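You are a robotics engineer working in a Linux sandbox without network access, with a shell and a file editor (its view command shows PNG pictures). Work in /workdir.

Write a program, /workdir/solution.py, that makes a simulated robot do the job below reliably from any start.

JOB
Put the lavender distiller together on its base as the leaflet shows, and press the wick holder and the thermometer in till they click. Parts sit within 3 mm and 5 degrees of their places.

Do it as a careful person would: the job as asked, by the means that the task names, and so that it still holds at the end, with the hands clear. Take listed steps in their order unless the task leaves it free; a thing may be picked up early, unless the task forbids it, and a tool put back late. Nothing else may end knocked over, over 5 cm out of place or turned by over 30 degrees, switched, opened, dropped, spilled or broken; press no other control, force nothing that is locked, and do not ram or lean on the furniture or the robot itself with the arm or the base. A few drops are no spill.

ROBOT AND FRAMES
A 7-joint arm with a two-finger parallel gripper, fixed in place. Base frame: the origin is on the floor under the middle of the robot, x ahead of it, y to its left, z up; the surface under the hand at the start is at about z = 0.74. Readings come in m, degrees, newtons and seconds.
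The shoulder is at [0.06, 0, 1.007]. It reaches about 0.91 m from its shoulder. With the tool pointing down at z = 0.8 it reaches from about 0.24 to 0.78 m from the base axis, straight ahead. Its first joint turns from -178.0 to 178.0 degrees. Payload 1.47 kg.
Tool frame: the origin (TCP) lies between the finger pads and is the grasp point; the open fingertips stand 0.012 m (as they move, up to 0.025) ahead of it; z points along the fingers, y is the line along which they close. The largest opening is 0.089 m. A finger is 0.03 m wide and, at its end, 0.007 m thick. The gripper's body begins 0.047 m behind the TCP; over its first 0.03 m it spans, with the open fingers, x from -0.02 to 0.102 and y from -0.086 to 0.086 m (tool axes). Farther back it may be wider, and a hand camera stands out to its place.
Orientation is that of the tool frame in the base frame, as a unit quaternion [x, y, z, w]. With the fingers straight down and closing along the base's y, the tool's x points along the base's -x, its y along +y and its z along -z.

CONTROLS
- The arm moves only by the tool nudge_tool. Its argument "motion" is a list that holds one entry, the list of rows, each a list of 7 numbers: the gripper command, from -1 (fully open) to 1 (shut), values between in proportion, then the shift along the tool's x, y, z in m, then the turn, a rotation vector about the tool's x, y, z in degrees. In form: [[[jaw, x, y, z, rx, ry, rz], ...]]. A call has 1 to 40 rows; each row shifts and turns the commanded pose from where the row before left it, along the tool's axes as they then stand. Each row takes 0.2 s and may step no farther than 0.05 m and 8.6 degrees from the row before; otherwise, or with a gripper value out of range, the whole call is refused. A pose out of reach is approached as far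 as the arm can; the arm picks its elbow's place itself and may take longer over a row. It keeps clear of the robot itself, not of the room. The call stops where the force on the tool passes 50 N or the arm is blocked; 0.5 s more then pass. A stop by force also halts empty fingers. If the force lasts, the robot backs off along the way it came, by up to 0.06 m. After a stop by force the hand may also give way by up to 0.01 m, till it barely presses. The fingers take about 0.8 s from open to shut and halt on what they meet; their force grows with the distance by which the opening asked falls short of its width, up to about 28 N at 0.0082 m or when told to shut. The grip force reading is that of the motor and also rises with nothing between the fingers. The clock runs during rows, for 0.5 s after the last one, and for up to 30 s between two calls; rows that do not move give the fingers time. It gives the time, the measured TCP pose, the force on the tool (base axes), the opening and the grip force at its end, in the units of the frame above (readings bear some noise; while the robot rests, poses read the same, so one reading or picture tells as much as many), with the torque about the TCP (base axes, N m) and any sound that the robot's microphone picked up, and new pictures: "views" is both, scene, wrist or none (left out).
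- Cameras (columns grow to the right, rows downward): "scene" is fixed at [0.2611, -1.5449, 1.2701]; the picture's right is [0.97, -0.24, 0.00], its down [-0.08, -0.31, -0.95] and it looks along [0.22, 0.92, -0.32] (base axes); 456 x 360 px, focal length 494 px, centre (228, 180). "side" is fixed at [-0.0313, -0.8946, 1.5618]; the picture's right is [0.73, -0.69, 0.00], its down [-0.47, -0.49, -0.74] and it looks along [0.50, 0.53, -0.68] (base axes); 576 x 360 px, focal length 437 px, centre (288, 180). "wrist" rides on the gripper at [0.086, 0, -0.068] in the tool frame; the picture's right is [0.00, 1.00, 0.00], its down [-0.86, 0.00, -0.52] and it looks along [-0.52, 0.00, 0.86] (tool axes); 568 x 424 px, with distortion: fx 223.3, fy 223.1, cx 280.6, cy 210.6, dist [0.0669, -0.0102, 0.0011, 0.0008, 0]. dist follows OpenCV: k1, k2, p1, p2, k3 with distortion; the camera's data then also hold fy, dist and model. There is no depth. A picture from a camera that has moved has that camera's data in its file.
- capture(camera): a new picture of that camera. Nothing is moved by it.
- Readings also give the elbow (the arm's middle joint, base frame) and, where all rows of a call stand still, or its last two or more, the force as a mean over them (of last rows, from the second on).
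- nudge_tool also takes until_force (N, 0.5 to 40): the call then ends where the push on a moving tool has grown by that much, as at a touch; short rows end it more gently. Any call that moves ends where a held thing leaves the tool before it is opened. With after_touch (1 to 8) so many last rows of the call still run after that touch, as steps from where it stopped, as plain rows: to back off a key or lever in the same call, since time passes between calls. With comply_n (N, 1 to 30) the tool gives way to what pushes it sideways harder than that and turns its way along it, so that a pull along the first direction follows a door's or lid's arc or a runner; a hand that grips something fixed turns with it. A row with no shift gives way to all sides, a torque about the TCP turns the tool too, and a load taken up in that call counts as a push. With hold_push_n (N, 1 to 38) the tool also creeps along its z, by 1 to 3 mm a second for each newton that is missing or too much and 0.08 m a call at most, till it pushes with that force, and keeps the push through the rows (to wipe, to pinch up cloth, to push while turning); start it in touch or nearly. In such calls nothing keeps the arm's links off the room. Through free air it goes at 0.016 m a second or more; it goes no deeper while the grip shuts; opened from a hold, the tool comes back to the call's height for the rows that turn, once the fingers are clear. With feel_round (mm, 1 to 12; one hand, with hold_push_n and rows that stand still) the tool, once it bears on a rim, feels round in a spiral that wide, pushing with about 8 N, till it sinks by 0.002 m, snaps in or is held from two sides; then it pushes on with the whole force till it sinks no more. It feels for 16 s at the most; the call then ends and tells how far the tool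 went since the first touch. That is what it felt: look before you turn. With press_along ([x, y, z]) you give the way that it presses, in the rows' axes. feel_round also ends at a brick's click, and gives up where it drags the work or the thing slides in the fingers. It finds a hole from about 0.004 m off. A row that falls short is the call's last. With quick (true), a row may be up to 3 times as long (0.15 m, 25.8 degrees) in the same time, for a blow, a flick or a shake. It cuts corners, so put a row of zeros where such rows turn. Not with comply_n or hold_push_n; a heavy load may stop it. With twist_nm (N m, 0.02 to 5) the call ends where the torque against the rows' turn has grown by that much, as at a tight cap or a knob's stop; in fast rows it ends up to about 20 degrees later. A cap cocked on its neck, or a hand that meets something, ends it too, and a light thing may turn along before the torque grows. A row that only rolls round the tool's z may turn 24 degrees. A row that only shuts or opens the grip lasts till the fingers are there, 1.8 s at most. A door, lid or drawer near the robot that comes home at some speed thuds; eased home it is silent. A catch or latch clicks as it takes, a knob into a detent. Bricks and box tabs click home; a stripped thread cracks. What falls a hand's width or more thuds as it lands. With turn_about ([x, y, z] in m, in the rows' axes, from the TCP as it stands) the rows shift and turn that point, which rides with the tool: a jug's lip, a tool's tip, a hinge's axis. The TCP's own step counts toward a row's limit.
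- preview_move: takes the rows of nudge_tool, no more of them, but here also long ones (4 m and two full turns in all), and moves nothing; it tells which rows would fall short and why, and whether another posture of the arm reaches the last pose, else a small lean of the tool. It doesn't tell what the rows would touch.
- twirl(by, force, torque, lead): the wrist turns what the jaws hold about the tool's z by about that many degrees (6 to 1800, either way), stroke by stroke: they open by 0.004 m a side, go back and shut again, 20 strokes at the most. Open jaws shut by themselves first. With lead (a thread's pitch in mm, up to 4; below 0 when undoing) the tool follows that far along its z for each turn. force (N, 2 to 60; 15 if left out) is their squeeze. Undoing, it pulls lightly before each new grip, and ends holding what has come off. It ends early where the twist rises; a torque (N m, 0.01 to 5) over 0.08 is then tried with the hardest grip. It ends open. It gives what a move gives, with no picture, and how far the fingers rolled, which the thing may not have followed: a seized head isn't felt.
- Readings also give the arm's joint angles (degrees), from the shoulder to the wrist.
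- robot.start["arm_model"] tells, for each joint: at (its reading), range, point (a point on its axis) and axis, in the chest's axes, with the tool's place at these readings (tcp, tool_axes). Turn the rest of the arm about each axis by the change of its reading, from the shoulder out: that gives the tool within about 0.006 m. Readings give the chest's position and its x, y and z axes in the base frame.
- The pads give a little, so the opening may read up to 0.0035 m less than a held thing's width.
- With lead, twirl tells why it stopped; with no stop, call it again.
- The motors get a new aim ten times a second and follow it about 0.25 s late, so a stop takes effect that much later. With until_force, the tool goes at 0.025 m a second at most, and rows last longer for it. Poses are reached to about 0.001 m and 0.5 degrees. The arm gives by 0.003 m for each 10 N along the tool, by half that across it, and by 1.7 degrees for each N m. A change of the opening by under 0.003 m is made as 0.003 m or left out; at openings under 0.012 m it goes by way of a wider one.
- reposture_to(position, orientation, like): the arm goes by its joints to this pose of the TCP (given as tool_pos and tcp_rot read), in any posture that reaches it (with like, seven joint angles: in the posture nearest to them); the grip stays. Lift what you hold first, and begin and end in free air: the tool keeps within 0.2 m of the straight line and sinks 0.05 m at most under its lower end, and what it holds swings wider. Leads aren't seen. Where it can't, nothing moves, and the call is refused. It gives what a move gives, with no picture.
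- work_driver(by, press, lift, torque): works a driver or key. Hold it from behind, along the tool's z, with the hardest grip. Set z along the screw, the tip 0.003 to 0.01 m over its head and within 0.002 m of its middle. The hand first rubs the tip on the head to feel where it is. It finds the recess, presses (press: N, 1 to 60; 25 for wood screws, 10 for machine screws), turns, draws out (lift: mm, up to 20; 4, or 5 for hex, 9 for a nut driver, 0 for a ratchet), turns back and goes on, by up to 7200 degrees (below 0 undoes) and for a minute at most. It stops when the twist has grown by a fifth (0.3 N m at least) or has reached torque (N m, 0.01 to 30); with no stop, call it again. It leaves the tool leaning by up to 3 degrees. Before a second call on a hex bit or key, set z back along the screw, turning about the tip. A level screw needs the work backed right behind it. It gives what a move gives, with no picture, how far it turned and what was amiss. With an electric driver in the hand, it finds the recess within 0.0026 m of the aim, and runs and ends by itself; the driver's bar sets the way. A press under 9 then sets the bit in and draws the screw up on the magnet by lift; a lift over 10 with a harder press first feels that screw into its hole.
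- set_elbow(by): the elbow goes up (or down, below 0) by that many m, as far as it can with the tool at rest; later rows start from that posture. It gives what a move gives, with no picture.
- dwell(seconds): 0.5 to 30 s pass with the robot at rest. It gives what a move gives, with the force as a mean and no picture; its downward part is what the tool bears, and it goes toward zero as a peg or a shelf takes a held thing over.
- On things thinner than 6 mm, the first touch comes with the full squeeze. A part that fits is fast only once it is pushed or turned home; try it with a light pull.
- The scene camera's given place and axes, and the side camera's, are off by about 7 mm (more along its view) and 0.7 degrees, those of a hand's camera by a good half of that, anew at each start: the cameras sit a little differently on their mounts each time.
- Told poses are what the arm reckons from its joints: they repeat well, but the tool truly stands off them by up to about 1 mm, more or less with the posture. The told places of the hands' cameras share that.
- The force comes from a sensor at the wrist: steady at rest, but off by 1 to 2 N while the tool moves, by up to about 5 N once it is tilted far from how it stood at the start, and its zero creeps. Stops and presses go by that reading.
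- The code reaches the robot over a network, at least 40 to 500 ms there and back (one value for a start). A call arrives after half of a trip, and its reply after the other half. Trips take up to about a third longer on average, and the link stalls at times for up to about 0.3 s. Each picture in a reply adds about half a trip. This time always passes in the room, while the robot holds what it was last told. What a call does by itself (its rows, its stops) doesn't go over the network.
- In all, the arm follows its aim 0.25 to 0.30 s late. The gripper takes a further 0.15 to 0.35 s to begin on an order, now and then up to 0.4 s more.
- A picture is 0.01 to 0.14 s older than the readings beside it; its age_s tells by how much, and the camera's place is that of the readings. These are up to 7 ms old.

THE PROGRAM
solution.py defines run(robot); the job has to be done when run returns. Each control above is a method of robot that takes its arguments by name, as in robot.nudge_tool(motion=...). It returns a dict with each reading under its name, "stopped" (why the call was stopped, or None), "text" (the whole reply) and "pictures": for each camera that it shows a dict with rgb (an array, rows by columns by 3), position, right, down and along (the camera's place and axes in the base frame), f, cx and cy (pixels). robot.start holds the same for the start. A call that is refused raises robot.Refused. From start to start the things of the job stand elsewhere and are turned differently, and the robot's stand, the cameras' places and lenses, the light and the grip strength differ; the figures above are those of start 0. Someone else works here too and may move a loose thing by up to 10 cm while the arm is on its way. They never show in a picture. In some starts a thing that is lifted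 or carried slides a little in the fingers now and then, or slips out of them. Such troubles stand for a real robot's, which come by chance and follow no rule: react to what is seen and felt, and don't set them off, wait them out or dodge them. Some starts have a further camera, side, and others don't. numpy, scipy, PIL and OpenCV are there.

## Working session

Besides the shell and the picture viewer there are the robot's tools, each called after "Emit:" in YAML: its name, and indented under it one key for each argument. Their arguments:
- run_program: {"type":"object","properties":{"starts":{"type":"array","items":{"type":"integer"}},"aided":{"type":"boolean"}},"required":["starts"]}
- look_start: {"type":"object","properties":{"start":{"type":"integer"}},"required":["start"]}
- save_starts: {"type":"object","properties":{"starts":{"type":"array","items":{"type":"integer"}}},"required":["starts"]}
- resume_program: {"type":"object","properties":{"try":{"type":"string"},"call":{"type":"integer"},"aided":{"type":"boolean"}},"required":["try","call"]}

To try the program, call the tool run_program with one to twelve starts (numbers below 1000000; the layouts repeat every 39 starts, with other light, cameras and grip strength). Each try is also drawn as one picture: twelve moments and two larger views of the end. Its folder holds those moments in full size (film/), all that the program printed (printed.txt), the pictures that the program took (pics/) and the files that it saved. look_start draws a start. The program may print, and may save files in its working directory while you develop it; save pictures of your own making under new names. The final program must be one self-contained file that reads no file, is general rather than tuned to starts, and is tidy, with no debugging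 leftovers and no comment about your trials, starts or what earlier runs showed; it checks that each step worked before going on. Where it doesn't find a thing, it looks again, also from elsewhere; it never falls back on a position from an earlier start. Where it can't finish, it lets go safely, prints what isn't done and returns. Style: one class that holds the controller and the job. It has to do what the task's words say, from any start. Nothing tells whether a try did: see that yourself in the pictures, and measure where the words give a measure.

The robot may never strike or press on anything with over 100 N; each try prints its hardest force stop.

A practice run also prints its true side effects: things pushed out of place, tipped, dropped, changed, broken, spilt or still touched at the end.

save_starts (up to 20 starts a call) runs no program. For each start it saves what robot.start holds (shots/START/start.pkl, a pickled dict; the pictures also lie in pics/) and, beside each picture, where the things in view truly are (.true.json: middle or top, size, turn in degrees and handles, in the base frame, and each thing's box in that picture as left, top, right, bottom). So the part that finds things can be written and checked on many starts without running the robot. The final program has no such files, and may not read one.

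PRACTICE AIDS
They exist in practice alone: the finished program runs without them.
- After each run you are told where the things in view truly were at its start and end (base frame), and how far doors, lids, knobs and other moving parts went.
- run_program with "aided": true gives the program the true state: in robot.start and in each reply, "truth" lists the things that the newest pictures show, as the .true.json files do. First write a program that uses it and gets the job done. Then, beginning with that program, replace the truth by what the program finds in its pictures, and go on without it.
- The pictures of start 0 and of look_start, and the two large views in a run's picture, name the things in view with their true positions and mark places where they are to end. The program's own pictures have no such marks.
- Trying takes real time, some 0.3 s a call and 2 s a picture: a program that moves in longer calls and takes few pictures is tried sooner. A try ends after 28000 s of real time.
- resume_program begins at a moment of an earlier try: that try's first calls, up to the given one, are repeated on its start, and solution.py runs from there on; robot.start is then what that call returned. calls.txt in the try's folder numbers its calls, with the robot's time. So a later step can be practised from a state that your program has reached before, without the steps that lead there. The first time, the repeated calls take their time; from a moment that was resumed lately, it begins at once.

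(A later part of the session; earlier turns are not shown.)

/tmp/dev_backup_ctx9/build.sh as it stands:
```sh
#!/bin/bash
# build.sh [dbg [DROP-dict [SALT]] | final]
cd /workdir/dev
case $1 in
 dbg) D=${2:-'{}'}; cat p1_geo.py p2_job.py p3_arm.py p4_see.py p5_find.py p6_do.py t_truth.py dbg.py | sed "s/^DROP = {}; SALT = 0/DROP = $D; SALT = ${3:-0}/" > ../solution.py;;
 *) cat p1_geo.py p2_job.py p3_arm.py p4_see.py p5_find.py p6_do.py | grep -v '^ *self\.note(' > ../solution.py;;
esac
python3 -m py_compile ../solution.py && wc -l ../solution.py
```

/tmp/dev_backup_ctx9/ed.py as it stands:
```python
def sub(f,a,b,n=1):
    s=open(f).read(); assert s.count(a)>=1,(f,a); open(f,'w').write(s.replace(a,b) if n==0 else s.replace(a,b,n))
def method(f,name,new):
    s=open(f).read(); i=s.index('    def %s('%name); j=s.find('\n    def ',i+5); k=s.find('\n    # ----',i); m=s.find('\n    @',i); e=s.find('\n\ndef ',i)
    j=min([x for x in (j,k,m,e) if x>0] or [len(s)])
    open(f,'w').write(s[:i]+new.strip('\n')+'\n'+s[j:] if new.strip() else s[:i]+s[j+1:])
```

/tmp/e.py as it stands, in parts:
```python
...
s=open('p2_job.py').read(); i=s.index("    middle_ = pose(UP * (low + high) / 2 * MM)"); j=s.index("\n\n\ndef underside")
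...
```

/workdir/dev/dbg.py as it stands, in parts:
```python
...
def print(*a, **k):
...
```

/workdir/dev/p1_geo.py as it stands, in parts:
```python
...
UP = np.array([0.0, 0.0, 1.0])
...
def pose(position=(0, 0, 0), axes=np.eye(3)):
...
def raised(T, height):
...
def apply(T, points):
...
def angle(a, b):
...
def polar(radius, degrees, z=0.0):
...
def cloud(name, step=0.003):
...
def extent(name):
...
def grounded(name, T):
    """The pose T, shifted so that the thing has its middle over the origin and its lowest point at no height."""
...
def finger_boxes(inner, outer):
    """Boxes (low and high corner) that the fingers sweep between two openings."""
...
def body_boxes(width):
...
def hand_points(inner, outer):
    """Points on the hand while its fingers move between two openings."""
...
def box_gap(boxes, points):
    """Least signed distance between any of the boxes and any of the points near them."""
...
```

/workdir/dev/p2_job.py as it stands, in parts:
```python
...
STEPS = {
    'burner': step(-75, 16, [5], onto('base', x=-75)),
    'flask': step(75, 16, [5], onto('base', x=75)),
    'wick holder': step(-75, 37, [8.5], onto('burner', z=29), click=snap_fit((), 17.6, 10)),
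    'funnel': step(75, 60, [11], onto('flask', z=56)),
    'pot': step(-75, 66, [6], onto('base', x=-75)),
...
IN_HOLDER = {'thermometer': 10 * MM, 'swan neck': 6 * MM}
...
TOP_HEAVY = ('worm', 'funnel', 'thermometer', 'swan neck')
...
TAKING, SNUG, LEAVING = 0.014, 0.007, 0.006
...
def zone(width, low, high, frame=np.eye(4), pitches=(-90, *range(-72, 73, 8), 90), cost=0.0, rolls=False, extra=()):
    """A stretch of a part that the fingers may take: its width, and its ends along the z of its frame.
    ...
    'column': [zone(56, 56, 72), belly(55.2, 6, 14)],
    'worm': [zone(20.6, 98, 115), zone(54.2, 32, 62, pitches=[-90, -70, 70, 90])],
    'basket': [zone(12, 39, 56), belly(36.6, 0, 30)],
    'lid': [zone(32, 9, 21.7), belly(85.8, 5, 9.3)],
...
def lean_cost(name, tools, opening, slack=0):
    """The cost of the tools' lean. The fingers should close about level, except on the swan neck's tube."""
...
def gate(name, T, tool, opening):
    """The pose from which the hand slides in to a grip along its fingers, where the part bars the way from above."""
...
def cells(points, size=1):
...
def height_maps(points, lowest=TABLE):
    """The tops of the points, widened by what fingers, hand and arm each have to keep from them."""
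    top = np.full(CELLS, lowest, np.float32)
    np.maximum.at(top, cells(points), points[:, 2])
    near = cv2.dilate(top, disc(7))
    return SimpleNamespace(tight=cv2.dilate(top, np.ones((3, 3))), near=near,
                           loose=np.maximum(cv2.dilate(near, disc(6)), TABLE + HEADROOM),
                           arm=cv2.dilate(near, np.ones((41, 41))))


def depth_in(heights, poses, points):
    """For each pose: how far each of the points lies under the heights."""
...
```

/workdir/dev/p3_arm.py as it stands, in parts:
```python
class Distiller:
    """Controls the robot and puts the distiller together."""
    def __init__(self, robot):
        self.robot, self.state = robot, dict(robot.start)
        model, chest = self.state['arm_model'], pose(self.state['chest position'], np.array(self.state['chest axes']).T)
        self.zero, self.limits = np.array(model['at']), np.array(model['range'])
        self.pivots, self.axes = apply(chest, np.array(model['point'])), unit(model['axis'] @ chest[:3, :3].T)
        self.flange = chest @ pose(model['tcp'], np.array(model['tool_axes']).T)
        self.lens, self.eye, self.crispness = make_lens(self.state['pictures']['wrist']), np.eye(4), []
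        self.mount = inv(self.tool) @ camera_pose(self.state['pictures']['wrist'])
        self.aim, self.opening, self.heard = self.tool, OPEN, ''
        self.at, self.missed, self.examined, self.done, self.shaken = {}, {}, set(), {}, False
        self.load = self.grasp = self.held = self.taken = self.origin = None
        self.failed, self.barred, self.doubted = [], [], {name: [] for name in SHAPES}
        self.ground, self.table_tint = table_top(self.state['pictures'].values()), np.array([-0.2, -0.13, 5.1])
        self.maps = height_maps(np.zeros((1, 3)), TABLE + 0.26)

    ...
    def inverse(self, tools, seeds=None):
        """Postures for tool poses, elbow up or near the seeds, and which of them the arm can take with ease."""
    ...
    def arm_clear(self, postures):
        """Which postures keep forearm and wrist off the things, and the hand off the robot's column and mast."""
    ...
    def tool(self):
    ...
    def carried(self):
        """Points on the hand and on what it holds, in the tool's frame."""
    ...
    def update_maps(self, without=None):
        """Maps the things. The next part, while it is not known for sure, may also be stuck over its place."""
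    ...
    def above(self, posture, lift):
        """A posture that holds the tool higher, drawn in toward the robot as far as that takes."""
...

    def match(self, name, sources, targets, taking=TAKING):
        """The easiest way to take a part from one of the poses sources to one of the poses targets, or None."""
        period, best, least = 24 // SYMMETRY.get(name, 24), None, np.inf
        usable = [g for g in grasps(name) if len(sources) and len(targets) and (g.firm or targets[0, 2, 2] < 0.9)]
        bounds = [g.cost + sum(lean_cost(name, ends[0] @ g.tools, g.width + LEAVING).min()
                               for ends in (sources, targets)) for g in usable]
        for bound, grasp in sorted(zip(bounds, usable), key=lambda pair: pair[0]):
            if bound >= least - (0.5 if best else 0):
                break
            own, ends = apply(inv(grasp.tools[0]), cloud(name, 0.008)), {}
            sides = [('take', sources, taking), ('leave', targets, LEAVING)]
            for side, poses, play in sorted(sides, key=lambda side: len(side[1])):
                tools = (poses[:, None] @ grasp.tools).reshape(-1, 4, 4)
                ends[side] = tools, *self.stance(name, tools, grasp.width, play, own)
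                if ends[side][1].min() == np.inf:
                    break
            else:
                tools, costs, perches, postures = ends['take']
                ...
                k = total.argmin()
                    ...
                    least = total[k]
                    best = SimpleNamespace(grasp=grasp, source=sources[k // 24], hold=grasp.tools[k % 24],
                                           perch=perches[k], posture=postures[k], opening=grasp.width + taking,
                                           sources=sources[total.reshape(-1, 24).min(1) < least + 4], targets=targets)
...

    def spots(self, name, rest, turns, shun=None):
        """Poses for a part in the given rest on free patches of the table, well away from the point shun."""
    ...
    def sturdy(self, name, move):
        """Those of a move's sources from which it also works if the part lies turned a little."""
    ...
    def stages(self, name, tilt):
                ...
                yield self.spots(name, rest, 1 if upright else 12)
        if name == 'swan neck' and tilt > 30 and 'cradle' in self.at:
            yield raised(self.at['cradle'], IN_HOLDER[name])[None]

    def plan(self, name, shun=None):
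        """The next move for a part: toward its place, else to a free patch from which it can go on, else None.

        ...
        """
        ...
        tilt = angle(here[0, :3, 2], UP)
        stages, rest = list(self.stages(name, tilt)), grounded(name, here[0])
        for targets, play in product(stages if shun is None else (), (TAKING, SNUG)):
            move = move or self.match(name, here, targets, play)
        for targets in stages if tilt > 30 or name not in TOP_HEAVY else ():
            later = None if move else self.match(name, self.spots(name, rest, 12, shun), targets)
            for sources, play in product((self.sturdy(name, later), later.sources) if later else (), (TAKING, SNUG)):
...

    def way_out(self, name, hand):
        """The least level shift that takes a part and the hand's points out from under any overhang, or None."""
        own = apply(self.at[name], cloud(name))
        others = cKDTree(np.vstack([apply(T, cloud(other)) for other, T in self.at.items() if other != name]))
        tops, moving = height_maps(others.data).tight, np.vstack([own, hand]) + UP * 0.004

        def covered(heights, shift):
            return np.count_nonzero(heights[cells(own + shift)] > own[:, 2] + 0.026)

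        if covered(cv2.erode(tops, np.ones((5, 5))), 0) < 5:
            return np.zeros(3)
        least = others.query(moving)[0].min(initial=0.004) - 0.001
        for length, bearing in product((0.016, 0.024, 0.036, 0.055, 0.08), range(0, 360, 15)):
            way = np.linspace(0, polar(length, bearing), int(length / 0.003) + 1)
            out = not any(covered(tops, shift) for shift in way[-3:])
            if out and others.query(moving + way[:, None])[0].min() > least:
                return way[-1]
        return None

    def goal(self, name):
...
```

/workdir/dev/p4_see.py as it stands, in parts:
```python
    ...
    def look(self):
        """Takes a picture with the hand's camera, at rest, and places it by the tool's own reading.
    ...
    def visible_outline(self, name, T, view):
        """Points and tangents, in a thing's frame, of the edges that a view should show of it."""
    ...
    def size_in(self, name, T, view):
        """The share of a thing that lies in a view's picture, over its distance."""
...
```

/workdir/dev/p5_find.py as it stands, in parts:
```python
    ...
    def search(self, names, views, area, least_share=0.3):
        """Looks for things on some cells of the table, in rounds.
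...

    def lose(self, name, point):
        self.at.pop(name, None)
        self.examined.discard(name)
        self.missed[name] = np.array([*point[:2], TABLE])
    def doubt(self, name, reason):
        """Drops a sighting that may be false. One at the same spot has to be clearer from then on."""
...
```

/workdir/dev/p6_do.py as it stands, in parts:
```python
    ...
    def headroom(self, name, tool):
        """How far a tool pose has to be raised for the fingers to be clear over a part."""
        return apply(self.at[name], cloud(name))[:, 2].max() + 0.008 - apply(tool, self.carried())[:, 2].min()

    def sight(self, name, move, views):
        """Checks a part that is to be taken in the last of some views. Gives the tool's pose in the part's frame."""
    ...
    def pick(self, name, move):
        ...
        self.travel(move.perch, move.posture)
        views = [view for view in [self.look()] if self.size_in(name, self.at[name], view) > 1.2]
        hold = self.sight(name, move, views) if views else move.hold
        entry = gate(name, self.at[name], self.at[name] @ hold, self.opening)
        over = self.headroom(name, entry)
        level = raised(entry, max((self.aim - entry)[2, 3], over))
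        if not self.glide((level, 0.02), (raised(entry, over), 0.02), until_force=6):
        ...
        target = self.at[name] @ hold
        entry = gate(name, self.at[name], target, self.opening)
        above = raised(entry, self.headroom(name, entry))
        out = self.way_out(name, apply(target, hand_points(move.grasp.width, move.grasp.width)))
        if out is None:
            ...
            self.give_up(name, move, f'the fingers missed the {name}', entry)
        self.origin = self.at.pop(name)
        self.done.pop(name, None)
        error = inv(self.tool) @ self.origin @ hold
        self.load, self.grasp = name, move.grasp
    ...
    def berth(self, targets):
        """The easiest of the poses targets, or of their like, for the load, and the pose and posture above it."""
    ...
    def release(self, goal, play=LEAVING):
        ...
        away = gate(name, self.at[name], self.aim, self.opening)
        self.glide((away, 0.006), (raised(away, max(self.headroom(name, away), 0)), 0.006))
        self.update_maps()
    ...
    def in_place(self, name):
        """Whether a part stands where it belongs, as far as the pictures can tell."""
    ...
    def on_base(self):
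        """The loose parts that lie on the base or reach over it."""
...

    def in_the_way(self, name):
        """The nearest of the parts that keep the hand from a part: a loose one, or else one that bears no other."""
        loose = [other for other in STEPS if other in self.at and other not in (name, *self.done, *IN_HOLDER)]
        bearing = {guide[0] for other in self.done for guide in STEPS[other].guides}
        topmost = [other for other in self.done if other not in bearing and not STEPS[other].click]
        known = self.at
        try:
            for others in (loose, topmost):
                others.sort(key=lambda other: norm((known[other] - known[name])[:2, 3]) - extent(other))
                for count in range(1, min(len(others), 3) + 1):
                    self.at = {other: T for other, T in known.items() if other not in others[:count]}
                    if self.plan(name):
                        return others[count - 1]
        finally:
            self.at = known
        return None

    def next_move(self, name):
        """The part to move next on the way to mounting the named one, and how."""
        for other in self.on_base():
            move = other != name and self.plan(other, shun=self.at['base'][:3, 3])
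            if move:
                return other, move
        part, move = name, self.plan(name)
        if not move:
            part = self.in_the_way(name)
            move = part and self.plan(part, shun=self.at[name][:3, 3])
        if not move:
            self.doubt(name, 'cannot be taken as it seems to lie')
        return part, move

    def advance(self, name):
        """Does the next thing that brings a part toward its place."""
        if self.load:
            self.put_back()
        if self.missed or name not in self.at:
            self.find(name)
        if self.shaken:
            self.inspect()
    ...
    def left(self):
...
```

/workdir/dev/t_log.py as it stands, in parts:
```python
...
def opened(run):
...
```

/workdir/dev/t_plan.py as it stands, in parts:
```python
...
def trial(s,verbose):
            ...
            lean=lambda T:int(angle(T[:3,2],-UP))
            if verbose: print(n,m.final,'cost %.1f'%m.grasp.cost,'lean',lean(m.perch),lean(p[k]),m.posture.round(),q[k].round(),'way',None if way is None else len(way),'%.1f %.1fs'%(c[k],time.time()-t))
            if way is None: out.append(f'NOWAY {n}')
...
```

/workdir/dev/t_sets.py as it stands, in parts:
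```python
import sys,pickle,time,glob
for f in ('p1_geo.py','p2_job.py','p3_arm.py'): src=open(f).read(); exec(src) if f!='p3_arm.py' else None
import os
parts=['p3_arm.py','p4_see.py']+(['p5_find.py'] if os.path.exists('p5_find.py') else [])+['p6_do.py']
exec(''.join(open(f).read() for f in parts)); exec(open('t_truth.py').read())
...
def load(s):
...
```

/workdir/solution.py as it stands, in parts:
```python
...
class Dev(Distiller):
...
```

View /tmp/o.png

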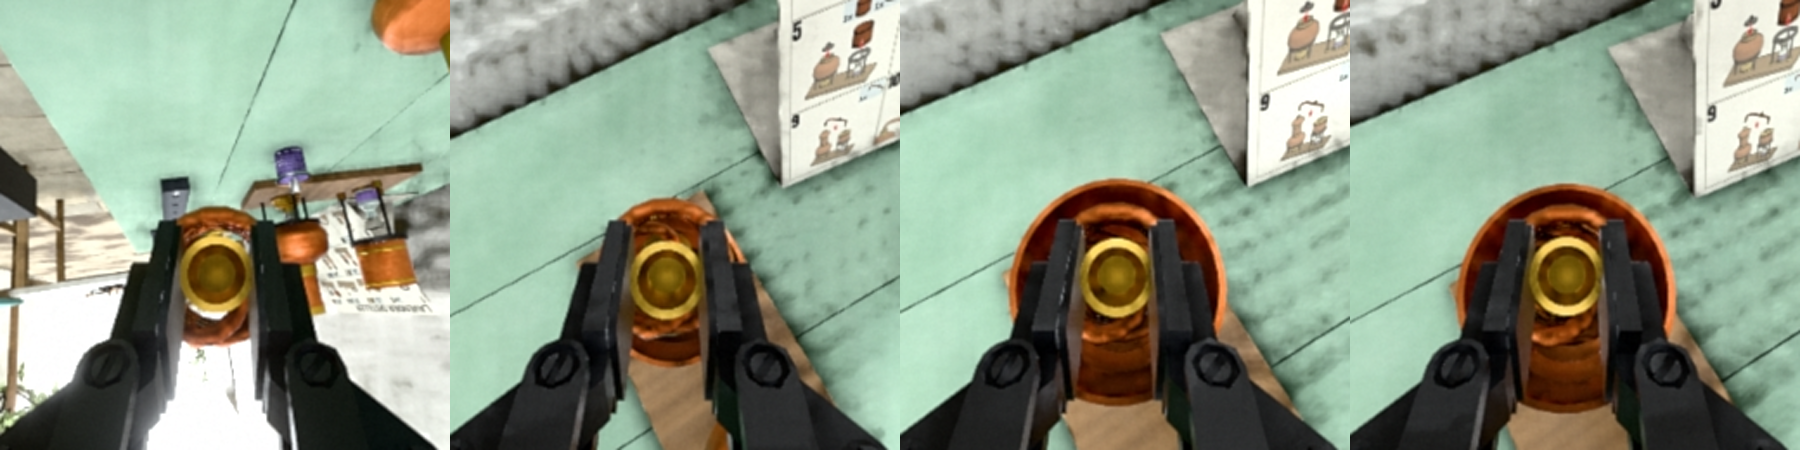

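```bash
cd /workdir/dev; export OMP_NUM_THREADS=1; cat > e5.py <<'E'
exec(open('ed.py').read())
sub('p2_job.py',"""    'worm': [zone(20.6, 98, 115), zone(54.2, 32, 62, pitches=[-90, -70, 70, 90])],
""","""    'worm': [zone(20.6, 98, 115, pitches=(*range(-24, 73, 8), 90)), zone(54.2, 32, 62, pitches=[-90, -70, 70, 90]),
             zone(20.6, 98, 115, pitches=(-90, *range(-72, -24, 8)), cost=2.5)],
""")
method('p6_do.py','in_the_way','''
    def in_the_way(self, name):
        """The first to go of the parts that keep the hand from a part: loose ones, or else a tower from its top."""
        known, base = self.at, self.at['base'][:3, 3]
        loose = [other for other in STEPS if other in known and other not in (name, *self.done, *IN_HOLDER)]
        loose.sort(key=lambda other: norm((known[other] - known[name])[:2, 3]) - extent(other))
        mounted = [other for other in reversed(STEPS) if other in self.done and other not in ('burner', 'wick holder')]
        towers = [[other for other in mounted if STEPS[other].place[0, 3] * side >= 0] for side in (-1, 1)]
        tops = sorted((stack[:k + 1] for stack in (*towers, mounted) for k in range(len(stack))), key=len)

        def frees(others, shun):
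            self.at = {other: T for other, T in known.items() if other not in others}
            try:
                return self.plan(name, shun)
            finally:
                self.at = known

        for k, other in enumerate(loose[:3]):
            if frees(loose[:k + 1], base if self.hemmed else None):
                return other
        return next(others[0] for others in tops if frees(others, base)) if mounted and frees(mounted, base) else None
''')
method('p6_do.py','next_move','''
    def next_move(self, name):
        """The part to move next on the way to mounting the named one, and how.

        Parts that have fallen on the base are put aside first, and so is one that mounted parts had to make way for.
        """
        for other in dict.fromkeys([*self.on_base(), self.hemmed or name]):
            move = other != name and self.plan(other, shun=self.at['base'][:3, 3])
            if move:
                return other, move
        part = wanted = self.hemmed or name
        move = wanted == name and self.plan(name)
        if not move:
            part = self.in_the_way(wanted)
            move = part and self.plan(part, shun=self.at[wanted][:3, 3])
        if not move:
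            self.doubt(wanted, 'cannot be taken as it seems to lie')
        if part in self.done:
            self.hemmed = wanted
        return part, move
''')
sub('p6_do.py',"""        self.origin = self.at.pop(name)
        self.done.pop(name, None)
""","""        self.origin = self.forget(name)
        self.done.pop(name, None)
""")
sub('p5_find.py',"""    def lose(self, name, point):
        self.at.pop(name, None)
""",'''    def forget(self, name):
        """Takes a thing off the map, and gives the pose that it had there."""
        if name == self.hemmed:
            self.hemmed = None
        return self.at.pop(name, None)

    def lose(self, name, point):
        self.forget(name)
''')
sub('p3_arm.py',"self.load = self.grasp = self.held = self.taken = self.origin = None","self.load = self.grasp = self.held = self.taken = self.origin = self.hemmed = None")
sub('p3_arm.py',"""        if name == 'swan neck' and tilt > 30 and 'cradle' in self.at:
            yield raised(self.at['cradle'], IN_HOLDER[name])[None]
""","")
sub('p3_arm.py',"""        stages, rest = list(self.stages(name, tilt)), grounded(name, here[0])
        for targets, play in product(stages if shun is None else (), (TAKING, SNUG)):
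            move = move or self.match(name, here, targets, play)
        for targets in stages if tilt > 30 or name not in TOP_HEAVY else ():
""","""        cradle = [raised(self.at[k], IN_HOLDER[name])[None] for k in self.at if (k, name) == ('cradle', 'swan neck')]
        stages, rest = [*self.stages(name, tilt), *(cradle if tilt > 30 else ())], grounded(name, here[0])
        for targets, play in product(stages if shun is None else cradle, (TAKING, SNUG)):
            move = move or self.match(name, here, targets, play)
        for targets in stages if tilt > 30 or name not in TOP_HEAVY or shun is not None else ():
""")
E
python3 e5.py; tail -8 t_re.py; grep -n "##" ../runs/029_start188/notes.txt | tail -8;  grep -B3 -A8 "basket slipped" ../runs/029_start188/notes.txt | cut -c1-200; sed -i "s/lean(m.perch),lean(p\[k\]),m.posture/lean(m.perch),lean(p[k]),'ax',(inv(m.hold)[:3,2]).round(2),m.posture/" t_plan.py; for s in 1 22 35; do python3 t_plan.py $s | grep "^worm"; done
```

```text
        t=time.process_time()
        try: part,m=D.next_move(name)
        except Trouble as e: print(e,time.process_time()-t); break
        print('way out',D.way_out(part,apply(m.source@m.hold,hand_points(m.grasp.width,m.grasp.width))))
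        D.load=part; D.held=inv(m.hold); D.grasp=m.grasp; D.state['joint angles']=m.posture; D.at.pop(part); D.done.pop(part,None); D.update_maps()
        g,p,q=D.berth(m.targets); D.load=None; D.at[part]=g
        print(part,m.final,'lean %d'%angle(m.perch[:3,2],-UP),'w %.3f'%m.grasp.width,'to',g[:3,3]*1e3,'tilt %d'%angle(g[:3,2],UP),'%.0fs'%(time.process_time()-t))
        if m.final and part==name: break
236:## the basket slipped out of the fingers
251:## the basket cannot be taken as it seems to lie
256:## the basket cannot be taken as it seems to lie
261:## the basket cannot be taken as it seems to lie
266:## the basket cannot be taken as it seems to lie
271:## DBG ABORT the basket cannot be taken as it seems to lie
272:## Not done: basket, lid, helmet, swan neck, thermometer
273:## calls 556 pics 179 real 1636 cpu 362 sim 1249.6 eye [-6.4  2.6 -9.3] [-0.3  0.6  0.9]
455 refine basket moved [ 0.2 -0.4  0.2] [0.2 0.1 0. ] q 0.46 e 2.7 vs truth [-0.8 -0.1  0.3]
457 width basket 12.0 of 12.0
459 load basket moved [-0.4 -0.1 -0.4] q 0.57 alt [-1.1 -0.1 -0.7] [-0.2 -1.1 -0. ] q 0.63  vs truth [-1.2 -0.4 -0.5] tilt 0.6/1.0
## the basket slipped out of the fingers
470 found basket 9076 e 3.1 q 0.50 at [ 570.9 -148. ] tilt 82 vs truth [-1.7 -0.6  0.5] tilt 82
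479 inspect burner e 1.7 q 0.00 [0. 0. 0.] False
479 inspect flask e -0.3 q 0.52 [1.  0.3 0. ] False
479 inspect wick holder e -0.0 q 0.00 [0. 0. 0.] False
479 inspect funnel e -0.2 q 0.00 [0. 0. 0.] False
479 inspect pot e 2.8 q 0.64 [-0.5 -0.1 -0.6] True
479 inspect stand e -0.4 q 0.68 [-0.   0.3  0.1] True
479 inspect sieve e -0.2 q 0.51 [-0.3 -0.1  0. ] False
worm False cost 0.8 lean 0 0 ax [ 1. -0. -0.] [ 53.   7.   0. 120.  -0.  53.  10.] [93. 32.  0. 83. -0. 64. 80.] way 0 0.2 1.6s
worm True cost 0.8 lean 34 56 ax [-0.83  0.   -0.56] [  77.   50.    0.   56.   30.   90. -121.] [33. 36.  0. 72. 60. 64. 85.] way 3 3.9 1.2s
worm False cost 0.8 lean 0 0 ax [ 1. -0. -0.] [ -9.  -6.   0. 135.   0.  51. -14.] [ 57.  20.   0. 102.   0.  58. -68.] way 1 0.1 1.0s
worm True cost 0.8 lean 41 48 ax [-0.74  0.   -0.67] [ 75.  50.   0.  58. -31. 101. 132.] [  4.  30.   0.  77. -51.  69. -85.] way 3 2.9 1.4s
worm False cost 1.1 lean 0 0 ax [-1.  0. -0.] [  28.   17.    0.  105.   -0.   59. -162.] [ 92.  11.   0. 113.  -0.  56.  -8.] way 1 0.0 2.8s
worm True cost 0.8 lean 49 40 ax [-0.64  0.   -0.77] [ 82.   4.   0. 154. -29. -30.  14.] [ 6. 25.  0. 79. 40. 85. 74.] way 3 2.0 2.1s
```

```bash
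cd /workdir/dev; export OMP_NUM_THREADS=1; cat > t_hem.py <<'E'
exec(open('t_log.py').read().split("if __name__")[0])
run,target=sys.argv[1],sys.argv[2]
D,log=opened(run); notes,eye,ground=pickle.load(open(f'../runs/{run}/notes.pkl','rb')); D.eye=eye; D.ground=ground
D.at=dict(notes[-1][4]); D.examined=set(STEPS)
exec(sys.argv[3])
for o in STEPS:
    if o in D.at and D.in_place(o): D.done[o]=None
del log
for k in range(24):
    name=D.left()[0]; t=time.process_time()
    try: part,m=D.next_move(name)
    except Trouble as e: print(e,time.process_time()-t); break
    out=D.way_out(part,apply(m.source@m.hold,hand_points(m.grasp.width,m.grasp.width)))
    D.load=part; D.held=inv(m.hold); D.grasp=m.grasp; D.state['joint angles']=m.posture; D.forget(part); D.done.pop(part,None); D.update_maps()
    g,p,q=D.berth(m.targets); D.load=None; D.at[part]=g
    if m.final: D.done[part]=None
    print(name,'|',part,m.final,'lean %d'%angle(m.perch[:3,2],-UP),'w %.3f'%m.grasp.width,'to',g[:3,3]*1e3,'tilt %d'%angle(g[:3,2],UP),'out',out,D.hemmed,'%.0fs'%(time.process_time()-t),flush=True)
    if m.final and part==target: break
E
timeout 550 python3 t_hem.py 029_start188 basket "T=turn('z',heading(np.array([.5709,-.148])-[.565,-.174])+180)@turn('y',82); D.at['basket']=shifted(T,np.array([.565,-.174,.778])-apply(T,middle('basket')))"
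```

```text
the basket cannot be taken as it seems to lie 17.817571216999998
```

```bash
cd /workdir/dev; export OMP_NUM_THREADS=1; cat > t_hem2.py <<'E'
exec(open('t_hem.py').read().split("for k in range(24)")[0])
print(list(D.done), (inv(D.at['base'])@D.at[target])[:3]*[1,1,1,1e3])
known=dict(D.at); base=D.at['base'][:3,3]
for rem in (['column','sieve','pot'],['worm','bucket'],['worm','bucket','stand'],['column','sieve','pot','worm','bucket','stand','funnel','flask']):
    D.at={o:T for o,T in known.items() if o not in rem}; t=time.time()
    m=D.plan(target); m2=D.plan(target,base); print(rem,m and m.final,bool(m2),time.time()-t)
D.at=known
for o in ('column','worm'): print(o,bool(D.plan(o,known[target][:3,3])))
E
timeout 550 python3 t_hem2.py 029_start188 basket "T=turn('z',heading(np.array([.5709,-.148])-[.565,-.174])+180)@turn('y',82); D.at['basket']=shifted(T,np.array([.565,-.174,.778])-apply(T,middle('basket')))"
```

```text
['burner', 'flask', 'wick holder', 'funnel', 'pot', 'stand', 'sieve', 'bucket', 'column', 'worm'] [[ -0.    1.   -0.1 -14.5]
 [ -0.1  -0.1  -1.   53.2]
 [ -1.   -0.    0.1  32.8]]
['column', 'sieve', 'pot'] None False 5.739833354949951
['worm', 'bucket'] None False 8.938868761062622
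['worm', 'bucket', 'stand'] None False 9.007386445999146
['column', 'sieve', 'pot', 'worm', 'bucket', 'stand', 'funnel', 'flask'] None False 5.510878086090088
column True
worm True
```

```bash
cd /workdir/dev; cat > t_slips.py <<'E'
import glob,re,pickle,numpy as np,os
for d in sorted(glob.glob('../runs/02[0-9]_*')):
    if not os.path.exists(d+'/notes.pkl'): continue
    L=open(d+'/notes.txt').read().split('\n')
    if any('DROP' in l for l in L): continue
    notes=pickle.load(open(d+'/notes.pkl','rb'))[0]; B=np.linalg.inv(notes[0][4]['base'])
    tr={int(l.split()[0]):l for l in open(d+'/trace.txt')}
    for i,l in enumerate(L):
        m=re.match('## the (.*) slipped out',l)
        if not m: continue
        w=[x for x in L[:i] if ' width ' in x][-1]; n0=int(w.split()[0]); w0=float(w.split()[-1])/1e3
        n=next(n for n in range(n0+1,n0+200) if float(re.search(r' w=(\S+)',tr[n])[1])<max(w0-.008,.001))
        p=lambda n:(B@[*eval(re.search(r'p=(\[.*?\])',tr[n])[1]),1])[:3]*1e3
        t=lambda n:float(re.search(r't=(\S+)',tr[n])[1])
        f=next((x for x in L[i:] if f'found {m[1]}' in x or f'seating {m[1]}' in x),'')
        g=re.search(r'at \[(.*?)\] tilt (\d+)',f)
        print(d[8:],m[1].ljust(12),'calls',n-n0,tr[n].split()[1][:5],'dt %4.1f'%(t(n)-t(n0)),'pick',p(n0).round(),'prev',p(n-1).round(),'now',p(n).round(),'found',g and ((B@[*np.array(g[1].split(),float)/1e3,.74,1])[:2]*1e3).round(),g and g[2])
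E
python3 t_slips.py
```

```text
Traceback (most recent call last):
  File "/workdir/dev/t_slips.py", line 12, in <module>
    n=next(n for n in range(n0+1,n0+200) if float(re.search(r' w=(\S+)',tr[n])[1])<max(w0-.008,.001))
  File "/workdir/dev/t_slips.py", line 12, in <genexpr>
    n=next(n for n in range(n0+1,n0+200) if float(re.search(r' w=(\S+)',tr[n])[1])<max(w0-.008,.001))
                                            ~~~~~^^^^^^^^^^^^^^^^^^^^^^^^^^^^^^^^^
ValueError: could not convert string to float: 'None'
```

```bash
cd /workdir/dev; sed -i "s/if float(re.search(r' w=(\\\\S+)',tr\[n\])\[1\])</if ' w=None' not in tr[n] and float(re.search(r' w=(\\\\S+)',tr[n])[1])</; s/p=lambda n:(B@/p=lambda n:p(n-1) if 'p=None' in tr[n] else (B@/" t_slips.py; python3 t_slips.py
```

```text
022_start25 helmet       calls 3 repos dt  5.7 pick [-344.  146.   79.] prev [-345.  146.  212.] now [-225.  121.  283.] found [-246.  256.] 126
022_start29 stand        calls 3 repos dt  5.1 pick [-119. -230.  110.] prev [-120. -230.  238.] now [ -50. -171.  248.] found None None
022_start40 wick holder  calls 7 nudge dt 14.4 pick [-154.  145.   24.] prev [-182.  108.  160.] now [-183.  108.   68.] found [-207.   97.] 138
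022_start40 stand        calls 1 nudge dt  2.5 pick [  17. -325.  104.] prev [  17. -325.  104.] now [  17. -324.  183.] found [  21. -249.] 76
023_start26 wick holder  calls 3 repos dt  4.5 pick [ 246. -537.   26.] prev [ 246. -537.  156.] now [ 246. -537.  156.] found [ 197. -502.] 65
023_start26 bucket       calls 1 nudge dt  3.5 pick [171. 172.  84.] prev [171. 172.  84.] now [172. 172. 215.] found [189. 223.] 0
023_start26 helmet       calls 1 nudge dt  2.9 pick [   2. -309.   79.] prev [   2. -309.   79.] now [   2. -309.  209.] found [  50. -292.] 129
023_start33 lid          calls 1 nudge dt  2.1 pick [ 18. 419.  39.] prev [ 18. 419.  39.] now [ 18. 419.  80.] found [ 17. 420.] 0
023_start33 swan neck    calls 1 nudge dt  2.8 pick [292. 401. 100.] prev [292. 401. 100.] now [292. 401. 208.] found [336. 485.] 86
023_start34 funnel       calls 1 nudge dt  2.6 pick [-201.  -90.   35.] prev [-201.  -90.   35.] now [-201.  -91.  131.] found [-196.  -83.] 66
023_start34 sieve        calls 1 nudge dt  3.0 pick [-335.  -80.   34.] prev [-335.  -80.   34.] now [-335.  -81.  154.] found [-334.  -81.] 0
023_start34 lid          calls 1 nudge dt  2.7 pick [460. -83.  36.] prev [460. -83.  36.] now [461. -83. 137.] found [449. -72.] 0
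023_start36 sieve        calls 1 nudge dt  1.6 pick [-326.  320.   35.] prev [-326.  320.   35.] now [-327.  319.   70.] found [-325.  322.] 0
024_start51 wick holder  calls 3 repos dt  5.3 pick [-271.  242.   34.] prev [-272.  242.  165.] now [-175.  172.  170.] found [-219.  200.] 0
024_start68 column       calls 1 nudge dt  2.9 pick [-68. 136.  68.] prev [-68. 136.  68.] now [-69. 135. 195.] found [-60. 219.] 89
024_start68 lid          calls 1 nudge dt  3.0 pick [ -62. -587.   39.] prev [ -62. -587.   39.] now [ -62. -587.  169.] found [ -60. -591.] 0
024_start71 stand        calls 3 repos dt  4.7 pick [  75. -291.  100.] prev [  75. -291.  227.] now [  84. -198.  229.] found [ -98. -443.] 79
026_start13 basket       calls 1 nudge dt  2.8 pick [335. 123.  71.] prev [335. 123.  71.] now [334. 124. 201.] found [334. 126.] 0
026_start9 wick holder  calls 8 nudge dt 13.0 pick [-439. -234.   26.] prev [-403. -226.  161.] now [-403. -226.  112.] found [-385. -219.] 62
027_start13 stand        calls 1 nudge dt  3.2 pick [-201.  -71.  108.] prev [-201.  -71.  108.] now [-201.  -70.  236.] found [-256. -137.] 179
027_start13 stand        calls 1 nudge dt  2.9 pick [-291. -102.   43.] prev [-291. -102.   43.] now [-291. -102.  168.] found [-295. -107.] 177
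027_start13 column       calls 1 nudge dt  2.6 pick [248. 311.  68.] prev [248. 311.  68.] now [248. 311. 172.] found [239. 265.] 90
027_start13 column       calls 1 nudge dt  2.8 pick [226. 201.  31.] prev [226. 201.  31.] now [226. 200. 127.] found [235. 215.] 90
027_start24 pot          calls 1 nudge dt  3.1 pick [-184.  245.   95.] prev [-184.  245.   95.] now [-184.  245.  226.] found [-171.  258.] 0
027_start24 pot          calls 1 nudge dt  2.3 pick [-172.  247.   95.] prev [-172.  247.   95.] now [-172.  247.  186.] found [-171.  257.] 0
027_start24 pot          calls 1 nudge dt  2.2 pick [-172.  250.   95.] prev [-172.  250.   95.] now [-172.  250.  173.] found [-169.  259.] 0
027_start24 helmet       calls 1 nudge dt  2.5 pick [-408.  164.   79.] prev [-408.  164.   79.] now [-407.  164.  190.] found [-425.  162.] 0
027_start26 sieve        calls 1 nudge dt  2.0 pick [ 230. -407.   33.] prev [ 230. -407.   33.] now [ 230. -406.   81.] found [ 224. -409.] 0
027_start26 lid          calls 1 nudge dt  2.7 pick [306. 186.  36.] prev [306. 186.  36.] now [306. 187. 164.] found [285. 171.] 0
027_start38 flask        calls 1 nudge dt  2.8 pick [ 115. -276.   65.] prev [ 115. -276.   65.] now [ 115. -277.  179.] found [ 118. -260.] 89
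029_start177 helmet       calls 1 nudge dt  2.0 pick [  33. -378.   79.] prev [  33. -378.   79.] now [  34. -378.  129.] found [  32. -378.] 0
029_start188 pot          calls 1 nudge dt  3.2 pick [ 62. 187.  89.] prev [ 62. 187.  89.] now [ 63. 187. 218.] found [ 61. 187.] 0
029_start188 basket       calls 3 repos dt  5.5 pick [-131.  295.   67.] prev [-130.  295.  197.] now [-62. 104. 294.] found [-14.  53.] 82
029_start193 wick holder  calls 1 nudge dt  3.0 pick [-470.  -59.   31.] prev [-470.  -59.   31.] now [-471.  -58.  162.] found [-526.   -5.] 62
029_start193 stand        calls 1 nudge dt  2.5 pick [208. -16. 110.] prev [208. -16. 110.] now [208. -16. 199.] found [136.  -5.] 82
029_start193 lid          calls 1 nudge dt  3.0 pick [388. -96.  38.] prev [388. -96.  38.] now [388. -96. 150.] found [396. -89.] 0
```

```bash
cd /workdir/dev; export OMP_NUM_THREADS=1; cat > e5.py <<'E'
exec(open('ed.py').read())
method('p3_arm.py','stance','''
    def stance(self, name, tools, width, play, load, margin=0.0003, back=0):
        """For tool poses at which a part is taken or left: cost (infinite if unfit), and pose and posture above.

        With back, the hand comes down that far short of a pose and goes on along its fingers, under any overhang.
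        """
        hand = hand_points(width, width + play)
        cost = lean_cost(name, tools, width + play, self.slack)
        perches, postures = tools @ pose(UP * -back), np.zeros((len(tools), 7))
        wrists = tools[:, :3, 3] - 0.247 * tools[:, :3, 2]
        k = np.flatnonzero((cost < np.inf) & (norm(wrists - self.pivots[0], axis=1) < 0.712 + 0.01 * self.slack))
        for points in (hand[::23], hand):
            k = k[depth_in(self.maps.tight, perches[k], points).max(1) < -margin]
        if back:
            swept = np.vstack([finger_boxes(width, width + play), body_boxes(width + play)]) - [UP * back, 0 * UP]
            k = k[np.array([box_gap(swept, apply(inv(T), self.maps.points)) for T in tools[k]]) > 0.0015]
        fit = np.zeros(len(tools), bool)
        if len(k):
            lift = depth_in(self.maps.loose, perches[k], np.vstack([hand, load])).max(1)
            perches[k] = raised(perches[k], np.maximum(lift + 0.012, 0.03))
            low, fit[k] = self.inverse(tools[k])
            postures[k], good = self.inverse(perches[k], low)
            fit[k] &= good & self.arm_clear(low) & self.arm_clear(postures[k])
            fit[k] &= np.abs(postures[k] - low).max(1) < 50 + 15 * self.slack
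            crowded = (depth_in(self.maps.near, tools[k], hand) > -0.004).sum(1)
            strain = (low[:, 6] / 200) ** 2 + (low[:, 4] / 130) ** 2 + np.exp((46 - postures[k, 3]) / 6)
            cost[k] += np.sqrt(crowded) / 15 + strain + (np.minimum(low[:, 5], postures[k, 5]) < 8)
            for failed in self.failed:
                cost[k] += 1.5 * (norm((tools[k] - failed)[:, :3] * [1, 1, 1, 20], axis=(1, 2)) < 0.9)
        return np.where(fit, cost, np.inf), perches, postures
''')
sub('p3_arm.py',"def match(self, name, sources, targets, taking=TAKING):","def match(self, name, sources, targets, taking=TAKING, back=0):")
sub('p3_arm.py',"""            sides = [('take', sources, taking), ('leave', targets, LEAVING)]
            for side, poses, play in sorted(sides, key=lambda side: len(side[1])):
""","""            sides = [('take', sources, taking, back), ('leave', targets, LEAVING, 0)]
            for side, poses, play, short in sorted(sides, key=lambda side: len(side[1])):
""")
sub('p3_arm.py',"*self.stance(name, tools, grasp.width, play, own)","*self.stance(name, tools, grasp.width, play, own, back=short)")
sub('p3_arm.py',"""best = SimpleNamespace(grasp=grasp, source=sources[k // 24], hold=grasp.tools[k % 24],
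""","""best = SimpleNamespace(grasp=grasp, source=sources[k // 24], hold=grasp.tools[k % 24], back=back,
""")
method('p3_arm.py','plan','''
    def plan(self, name, shun=None, back=0):
        """The next move for a part: toward its place, else to a free patch from which it can go on, else None.

        With shun, the part is only to be moved away from that point.
        """
        self.update_maps(without=name)
        here, move = self.at[name][None], None
        tilt = angle(here[0, :3, 2], UP)
        cradle = [raised(self.at[k], IN_HOLDER[name])[None] for k in self.at if (k, name) == ('cradle', 'swan neck')]
        stages, rest = [*self.stages(name, tilt), *(cradle if tilt > 30 else ())], grounded(name, here[0])
        for targets, play in product(stages if shun is None else cradle, (TAKING, SNUG)):
            move = move or self.match(name, here, targets, play, back)
        for targets in stages if tilt > 30 or name not in TOP_HEAVY or shun is not None else ():
            later = None if move else self.match(name, self.spots(name, rest, 12, shun), targets)
            for sources, play in product((self.sturdy(name, later), later.sources) if later else (), (TAKING, SNUG)):
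                move = move or self.match(name, here, sources, play, back)
        if move:
            move.final = move.targets is stages[0]
        elif not back and norm((here[0] - self.at['base'])[:2, 3]) < 0.22:
            return self.plan(name, shun, 0.07)
        return move
''')
method('p3_arm.py','way_out','''
    def way_out(self, name, hand):
        """The least level shift that takes a part and the hand's points out from under any overhang, or None."""
        others = cKDTree(np.vstack([apply(T, cloud(other)) for other, T in self.at.items() if other != name]))
        tops, moving = height_maps(others.data).tight, np.vstack([apply(self.at[name], cloud(name)), hand]) + UP * 0.004

        def covered(heights, shift):
            return np.count_nonzero(heights[cells(moving + shift)] > moving[:, 2] + 0.022)

        if covered(cv2.erode(tops, np.ones((5, 5))), 0) < 5:
            return np.zeros(3)
        least = others.query(moving)[0].min(initial=0.004) - 0.001
        for length, bearing in product((0.016, 0.024, 0.036, 0.055, 0.08, 0.11), range(0, 360, 15)):
            way = np.linspace(0, polar(length, bearing), int(length / 0.003) + 1)
            out = not any(covered(tops, shift) for shift in way[-3:])
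            if out and others.query(moving + way[:, None], distance_upper_bound=0.004)[0].min() > least:
                return way[-1]
        return None
''')
sub('p2_job.py',"return SimpleNamespace(tight=cv2.dilate(top, np.ones((3, 3))), near=near,","return SimpleNamespace(points=points, tight=cv2.dilate(top, np.ones((3, 3))), near=near,")
sub('p6_do.py',"""        return apply(self.at[name], cloud(name))[:, 2].max() + 0.008 - apply(tool, self.carried())[:, 2].min()
""","""        return max(apply(self.at[name], cloud(name))[:, 2].max() + 0.008 - apply(tool, self.carried())[:, 2].min(), 0)
""")
sub('p6_do.py',"(raised(away, max(self.headroom(name, away), 0)), 0.006)","(raised(away, self.headroom(name, away)), 0.006)")
sub('p6_do.py',"""        views = [view for view in [self.look()] if self.size_in(name, self.at[name], view) > 1.2]
        hold = self.sight(name, move, views) if views else move.hold
        entry = gate(name, self.at[name], self.at[name] @ hold, self.opening)
""","""        views = [view for view in [self.look()] if self.size_in(name, self.at[name], view) > 1.2
                 and len(self.visible_outline(name, self.at[name], view)[0]) > 12]
        hold, short = self.sight(name, move, views) if views else move.hold, pose(UP * -move.back)
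        entry = gate(name, self.at[name], self.at[name] @ hold @ short, self.opening)
""")
sub('p6_do.py',"entry = gate(name, self.at[name], target, self.opening)","entry = gate(name, self.at[name], target @ short, self.opening)")
E
python3 e5.py; sed -i "s/'out',out,/'out',out,'back',m.back,/" t_hem.py;  timeout 550 python3 t_hem.py 029_start188 basket "T=turn('z',heading(np.array([.5709,-.148])-[.565,-.174])+180)@turn('y',82); D.at['basket']=shifted(T,np.array([.565,-.174,.778])-apply(T,middle('basket')))"
```

```text
basket | basket False lean 22 w 0.037 to [576.   72.7 758.3] tilt 82 out [0. 0. 0.] back 0.07 None 11s
basket | basket True lean 42 w 0.012 to [ 505.9 -194.4  907.3] tilt 0 out [0. 0. 0.] back 0 None 1s
```

```bash
cd /workdir/dev; export OMP_NUM_THREADS=1; cat > e5.py <<'E'
exec(open('ed.py').read())
method('p3_arm.py','way_out','''
    def way_out(self, name, move, tool):
        """The least shift that takes a part and the hand that grips it out from under any overhang, or None."""
        others = cKDTree(np.vstack([apply(T, cloud(other)) for other, T in self.at.items() if other != name]))
        hand, tops = apply(tool, hand_points(move.grasp.width, move.grasp.width)), height_maps(others.data).tight
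        moving = np.vstack([apply(self.at[name], cloud(name)), hand]) + UP * 0.004

        def covered(heights, shift):
            return np.count_nonzero(heights[cells(moving + shift)] > (moving + shift)[:, 2] + 0.022)

        if not move.back and covered(cv2.erode(tops, np.ones((5, 5))), 0) < 5:
            return np.zeros(3)
        least = others.query(moving)[0].min(initial=0.004) - 0.001
        level = [polar(*way) for way in product((0.016, 0.024, 0.036, 0.055, 0.08, 0.11), range(0, 360, 15))]
        for shift in [-move.back * tool[:3, 2], *level]:
            way = np.linspace(0, shift, int(norm(shift) / 0.003) + 1)
            out = not any(covered(tops, near_end) for near_end in way[-3:])
            if out and others.query(moving + way[:, None], distance_upper_bound=0.004)[0].min() > least:
                return shift
        return None
''')
sub('p6_do.py',"self.way_out(name, apply(target, hand_points(move.grasp.width, move.grasp.width)))","self.way_out(name, move, target)")
sub('t_hem.py',"D.way_out(part,apply(m.source@m.hold,hand_points(m.grasp.width,m.grasp.width)))","D.way_out(part,m,m.source@m.hold)")
sub('t_hem.py',"'out',out,","'out',None if out is None else out*1e3,")
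sub('t_re.py',"D.way_out(part,apply(m.source@m.hold,hand_points(m.grasp.width,m.grasp.width)))","D.way_out(part,m,m.source@m.hold)")
E
python3 e5.py; timeout 550 python3 t_hem.py 029_start188 basket "T=turn('z',heading(np.array([.5709,-.148])-[.565,-.174])+180)@turn('y',82); D.at['basket']=shifted(T,np.array([.565,-.174,.778])-apply(T,middle('basket')))"
cat > res.py <<'E'

# ---- resume wrapper (development only)
RES = None
def _survey(s):
    run, n = RES
    notes, s.eye, s.ground = pickle.load(open(f'/workdir/runs/{run}/notes.pkl', 'rb'))
    s.at = dict([x for x in notes if x[0] <= n][-1][4]); s.examined = set(STEPS) - {'wick holder'}
    for o in STEPS:
        if o in s.at and s.in_place(o): s.done[o] = inv(s.at['base']) @ s.at[o]
    s.opening = s.state['gripper_width']
    for o in STEPS:
        if o not in s.at: s.lose(o, s.tool[:3, 3]); s.shaken = True
    print('resumed', list(s.done), list(s.missed))
Dev.survey = _survey
_run = run
def run(robot):
    st = pickle.load(open(f'/workdir/runs/{RES[0]}/log.pkl', 'rb'))[0]; now = dict(robot.start); now.pop('pictures', None)
    init = Distiller.__init__
    def new(s, r):
        r.start = st; init(s, r); s.state.update(now); s.aim = s.tool
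    Dev.__init__ = new
    _run(robot)
E
cat > resb.sh <<'E'
#!/bin/bash
cd /workdir/dev; ./build.sh dbg; sed "s/^RES = None/RES = ('$1', $2)/" res.py >> ../solution.py
E
chmod +x resb.sh; sed -n 455,464p ../runs/029_start188/trace.txt | cut -c1-150; sed -n 456,463p ../runs/029_start188/calls.txt; ./resb.sh 029_start188 460
```

```text
basket | basket False lean 22 w 0.037 to [576.   72.7 758.3] tilt 82 out [31.2 18.   0. ] back 0.07 None 13s
basket | basket True lean 42 w 0.012 to [ 505.9 -194.4  907.3] tilt 0 out [0. 0. 0.] back 0 None 1s
455 nudge_tool t=946.3 real=1.3 p=[0.4746, 0.1031, 0.8325] w=0.0269 F=[0.7, -0.2, 0.1] q=[12.1, 14.6, 2.0, 120.2, -0.8, 61.2, -0.2]   
456 nudge_tool t=949.3 real=2.5 p=[0.4752, 0.1029, 0.8091] w=0.0269 F=[0.9, -0.1, 0.2] q=[11.8, 17.3, 2.1, 121.0, -0.3, 57.8, -0.9] 3.5  
457 nudge_tool t=950.7 real=1.5 p=[0.4751, 0.1029, 0.8089] w=0.012 F=[0.9, -0.3, 0.2] q=[11.8, 17.3, 2.1, 121.0, -0.3, 57.8, -0.9]   
458 nudge_tool t=953.6 real=4.2 p=[0.4748, 0.1023, 0.9394] w=0.012 F=[0.8, -0.1, 0.1] q=[11.6, 6.4, 2.3, 112.1, -0.2, 77.7, -1.0]   
459 nudge_tool t=954.4 real=1.8 p=[0.4749, 0.1022, 0.939] w=0.012 F=[0.8, 0.0, 0.0] q=[11.6, 6.4, 2.3, 112.1, -0.2, 77.7, -1.0]   
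460 reposture_to t=956.2 real=2.7 p=[0.5264, -0.0936, 1.0357] w=0.0 F=[-1.1, -10.4, 2.8] q=[-9.3, 12.7, -1.3, 88.1, -1.1, 94.3, -2.3]  the held thing 
461 nudge_tool t=958.0 real=3.0 p=[0.5283, -0.0762, 1.0317] w=0.0888 F=[0.8, 0.0, -0.1] q=[-8.6, 12.8, -0.3, 88.5, -0.6, 94.2, -2.4]   
462 reposture_to t=959.6 real=1.3 p=[0.5149, -0.0823, 0.9848] w=0.0888 F=[0.3, -0.2, -0.5] q=[-9.2, -5.4, -0.9, 121.1, -0.5, 59.8, -0.9]   
463 reposture_to t=961.1 real=1.3 p=[0.4666, -0.0815, 0.9433] w=0.0888 F=[0.5, -0.4, -0.5] q=[-10.0, -23.7, -1.5, 153.7, -0.9, 25.2, 0.4]   
464 nudge_tool t=961.9 real=1.4 p=[0.4666, -0.0815, 0.9433] w=0.0888 F=[0.5, -0.6, -0.5] q=[-10.0, -23.7, -1.5, 153.7, -0.9, 25.3, 0.4]   
456 949.3 s nudge_tool
457 950.7 s nudge_tool
458 953.6 s nudge_tool
459 954.4 s nudge_tool
460 956.2 s reposture_to
461 958.0 s nudge_tool
462 959.6 s reposture_to
463 961.1 s reposture_to
2061 ../solution.py
```

Emit:
resume_program:
  try: "029_start188"
  call: 461
  aided: true

```text
start 188: the program ran to its end; ended at 1380 s after 216 calls; force stops 0; side effects: none; picture: runs/030_start188/film.png
truly, at the start (base frame, m): distiller base middle [0.581, -0.201, 0.776], turned -5.0 degrees; spirit burner middle [0.404, -0.019, 0.754], turned 32.0 degrees; oil flask middle [0.455, -0.337, 0.768], turned -29.0 degrees; small funnel middle [0.315, -0.208, 0.755], turned 39.0 degrees; cooler stand middle [0.611, -0.529, 0.791], turned -66.0 degrees; copper pot middle [0.658, -0.02, 0.782], turned -80.0 degrees; sieve plate middle [0.34, 0.064, 0.75], turned -50.0 degrees; copper column middle [0.486, 0.009, 0.776], turned -85.0 degrees; lavender basket middle [0.474, 0.103, 0.768], turned -91.0 degrees; onion helmet middle [0.547, 0.29,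 0.775], turned -122.0 degrees; cooling bucket middle [0.445, -0.444, 0.779], turned 160.0 degrees; copper worm middle [0.32, -0.086, 0.797], turned 82.0 degrees; bucket lid middle [0.484, -0.648, 0.751], turned -99.0 degrees; swan neck middle [0.345, -0.565, 0.8], turned -90.0 degrees; wick holder middle [0.281, -0.019, 0.749], turned -144.0 degrees; thermometer middle [0.38, -0.29, 0.776], turned -90.0 degrees
truly, at the end (base frame, m): distiller base middle [0.581, -0.201, 0.776], turned -5.0 degrees; spirit burner middle [0.506, -0.194, 0.77], turned -34.0 degrees; oil flask middle [0.656, -0.207, 0.784], turned -2.0 degrees; small funnel middle [0.656, -0.207, 0.815], turned 52.0 degrees; cooler stand middle [0.656, -0.207, 0.807], turned -5.0 degrees; copper pot middle [0.506, -0.195, 0.848], turned -98.0 degrees; sieve plate middle [0.507, -0.194, 0.889], turned -78.0 degrees; copper column middle [0.506, -0.194, 0.918], turned -105.0 degrees; lavender basket middle [0.506, -0.193, 0.934], turned 43.0 degrees; onion helmet middle [0.507, -0.194, 0.98], turned -175.0 degrees; cooling bucket middle [0.656, -0.206, 0.891], turned -161.0 degrees; copper worm middle [0.656, -0.206, 0.896], turned 86.0 degrees; bucket lid middle [0.655, -0.206, 0.935], turned -66.0 degrees; swan neck middle [0.581, -0.2, 0.994], turned -4.0 degrees; wick holder middle [0.506, -0.194, 0.789], turned -69.0 degrees; thermometer middle [0.606, -0.202, 1.046], turned -65.0 degrees
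resumed ['burner', 'flask', 'wick holder', 'funnel', 'pot', 'stand', 'sieve', 'bucket', 'column', 'worm'] ['basket']
the fingers came down on the basket
the lid slipped out of the fingers
The distiller is assembled.
calls 216 pics 64 real 440 cpu 48 sim 1379.6 eye [-6.4  2.6 -9.3] [-0.3  0.6  0.9]
```

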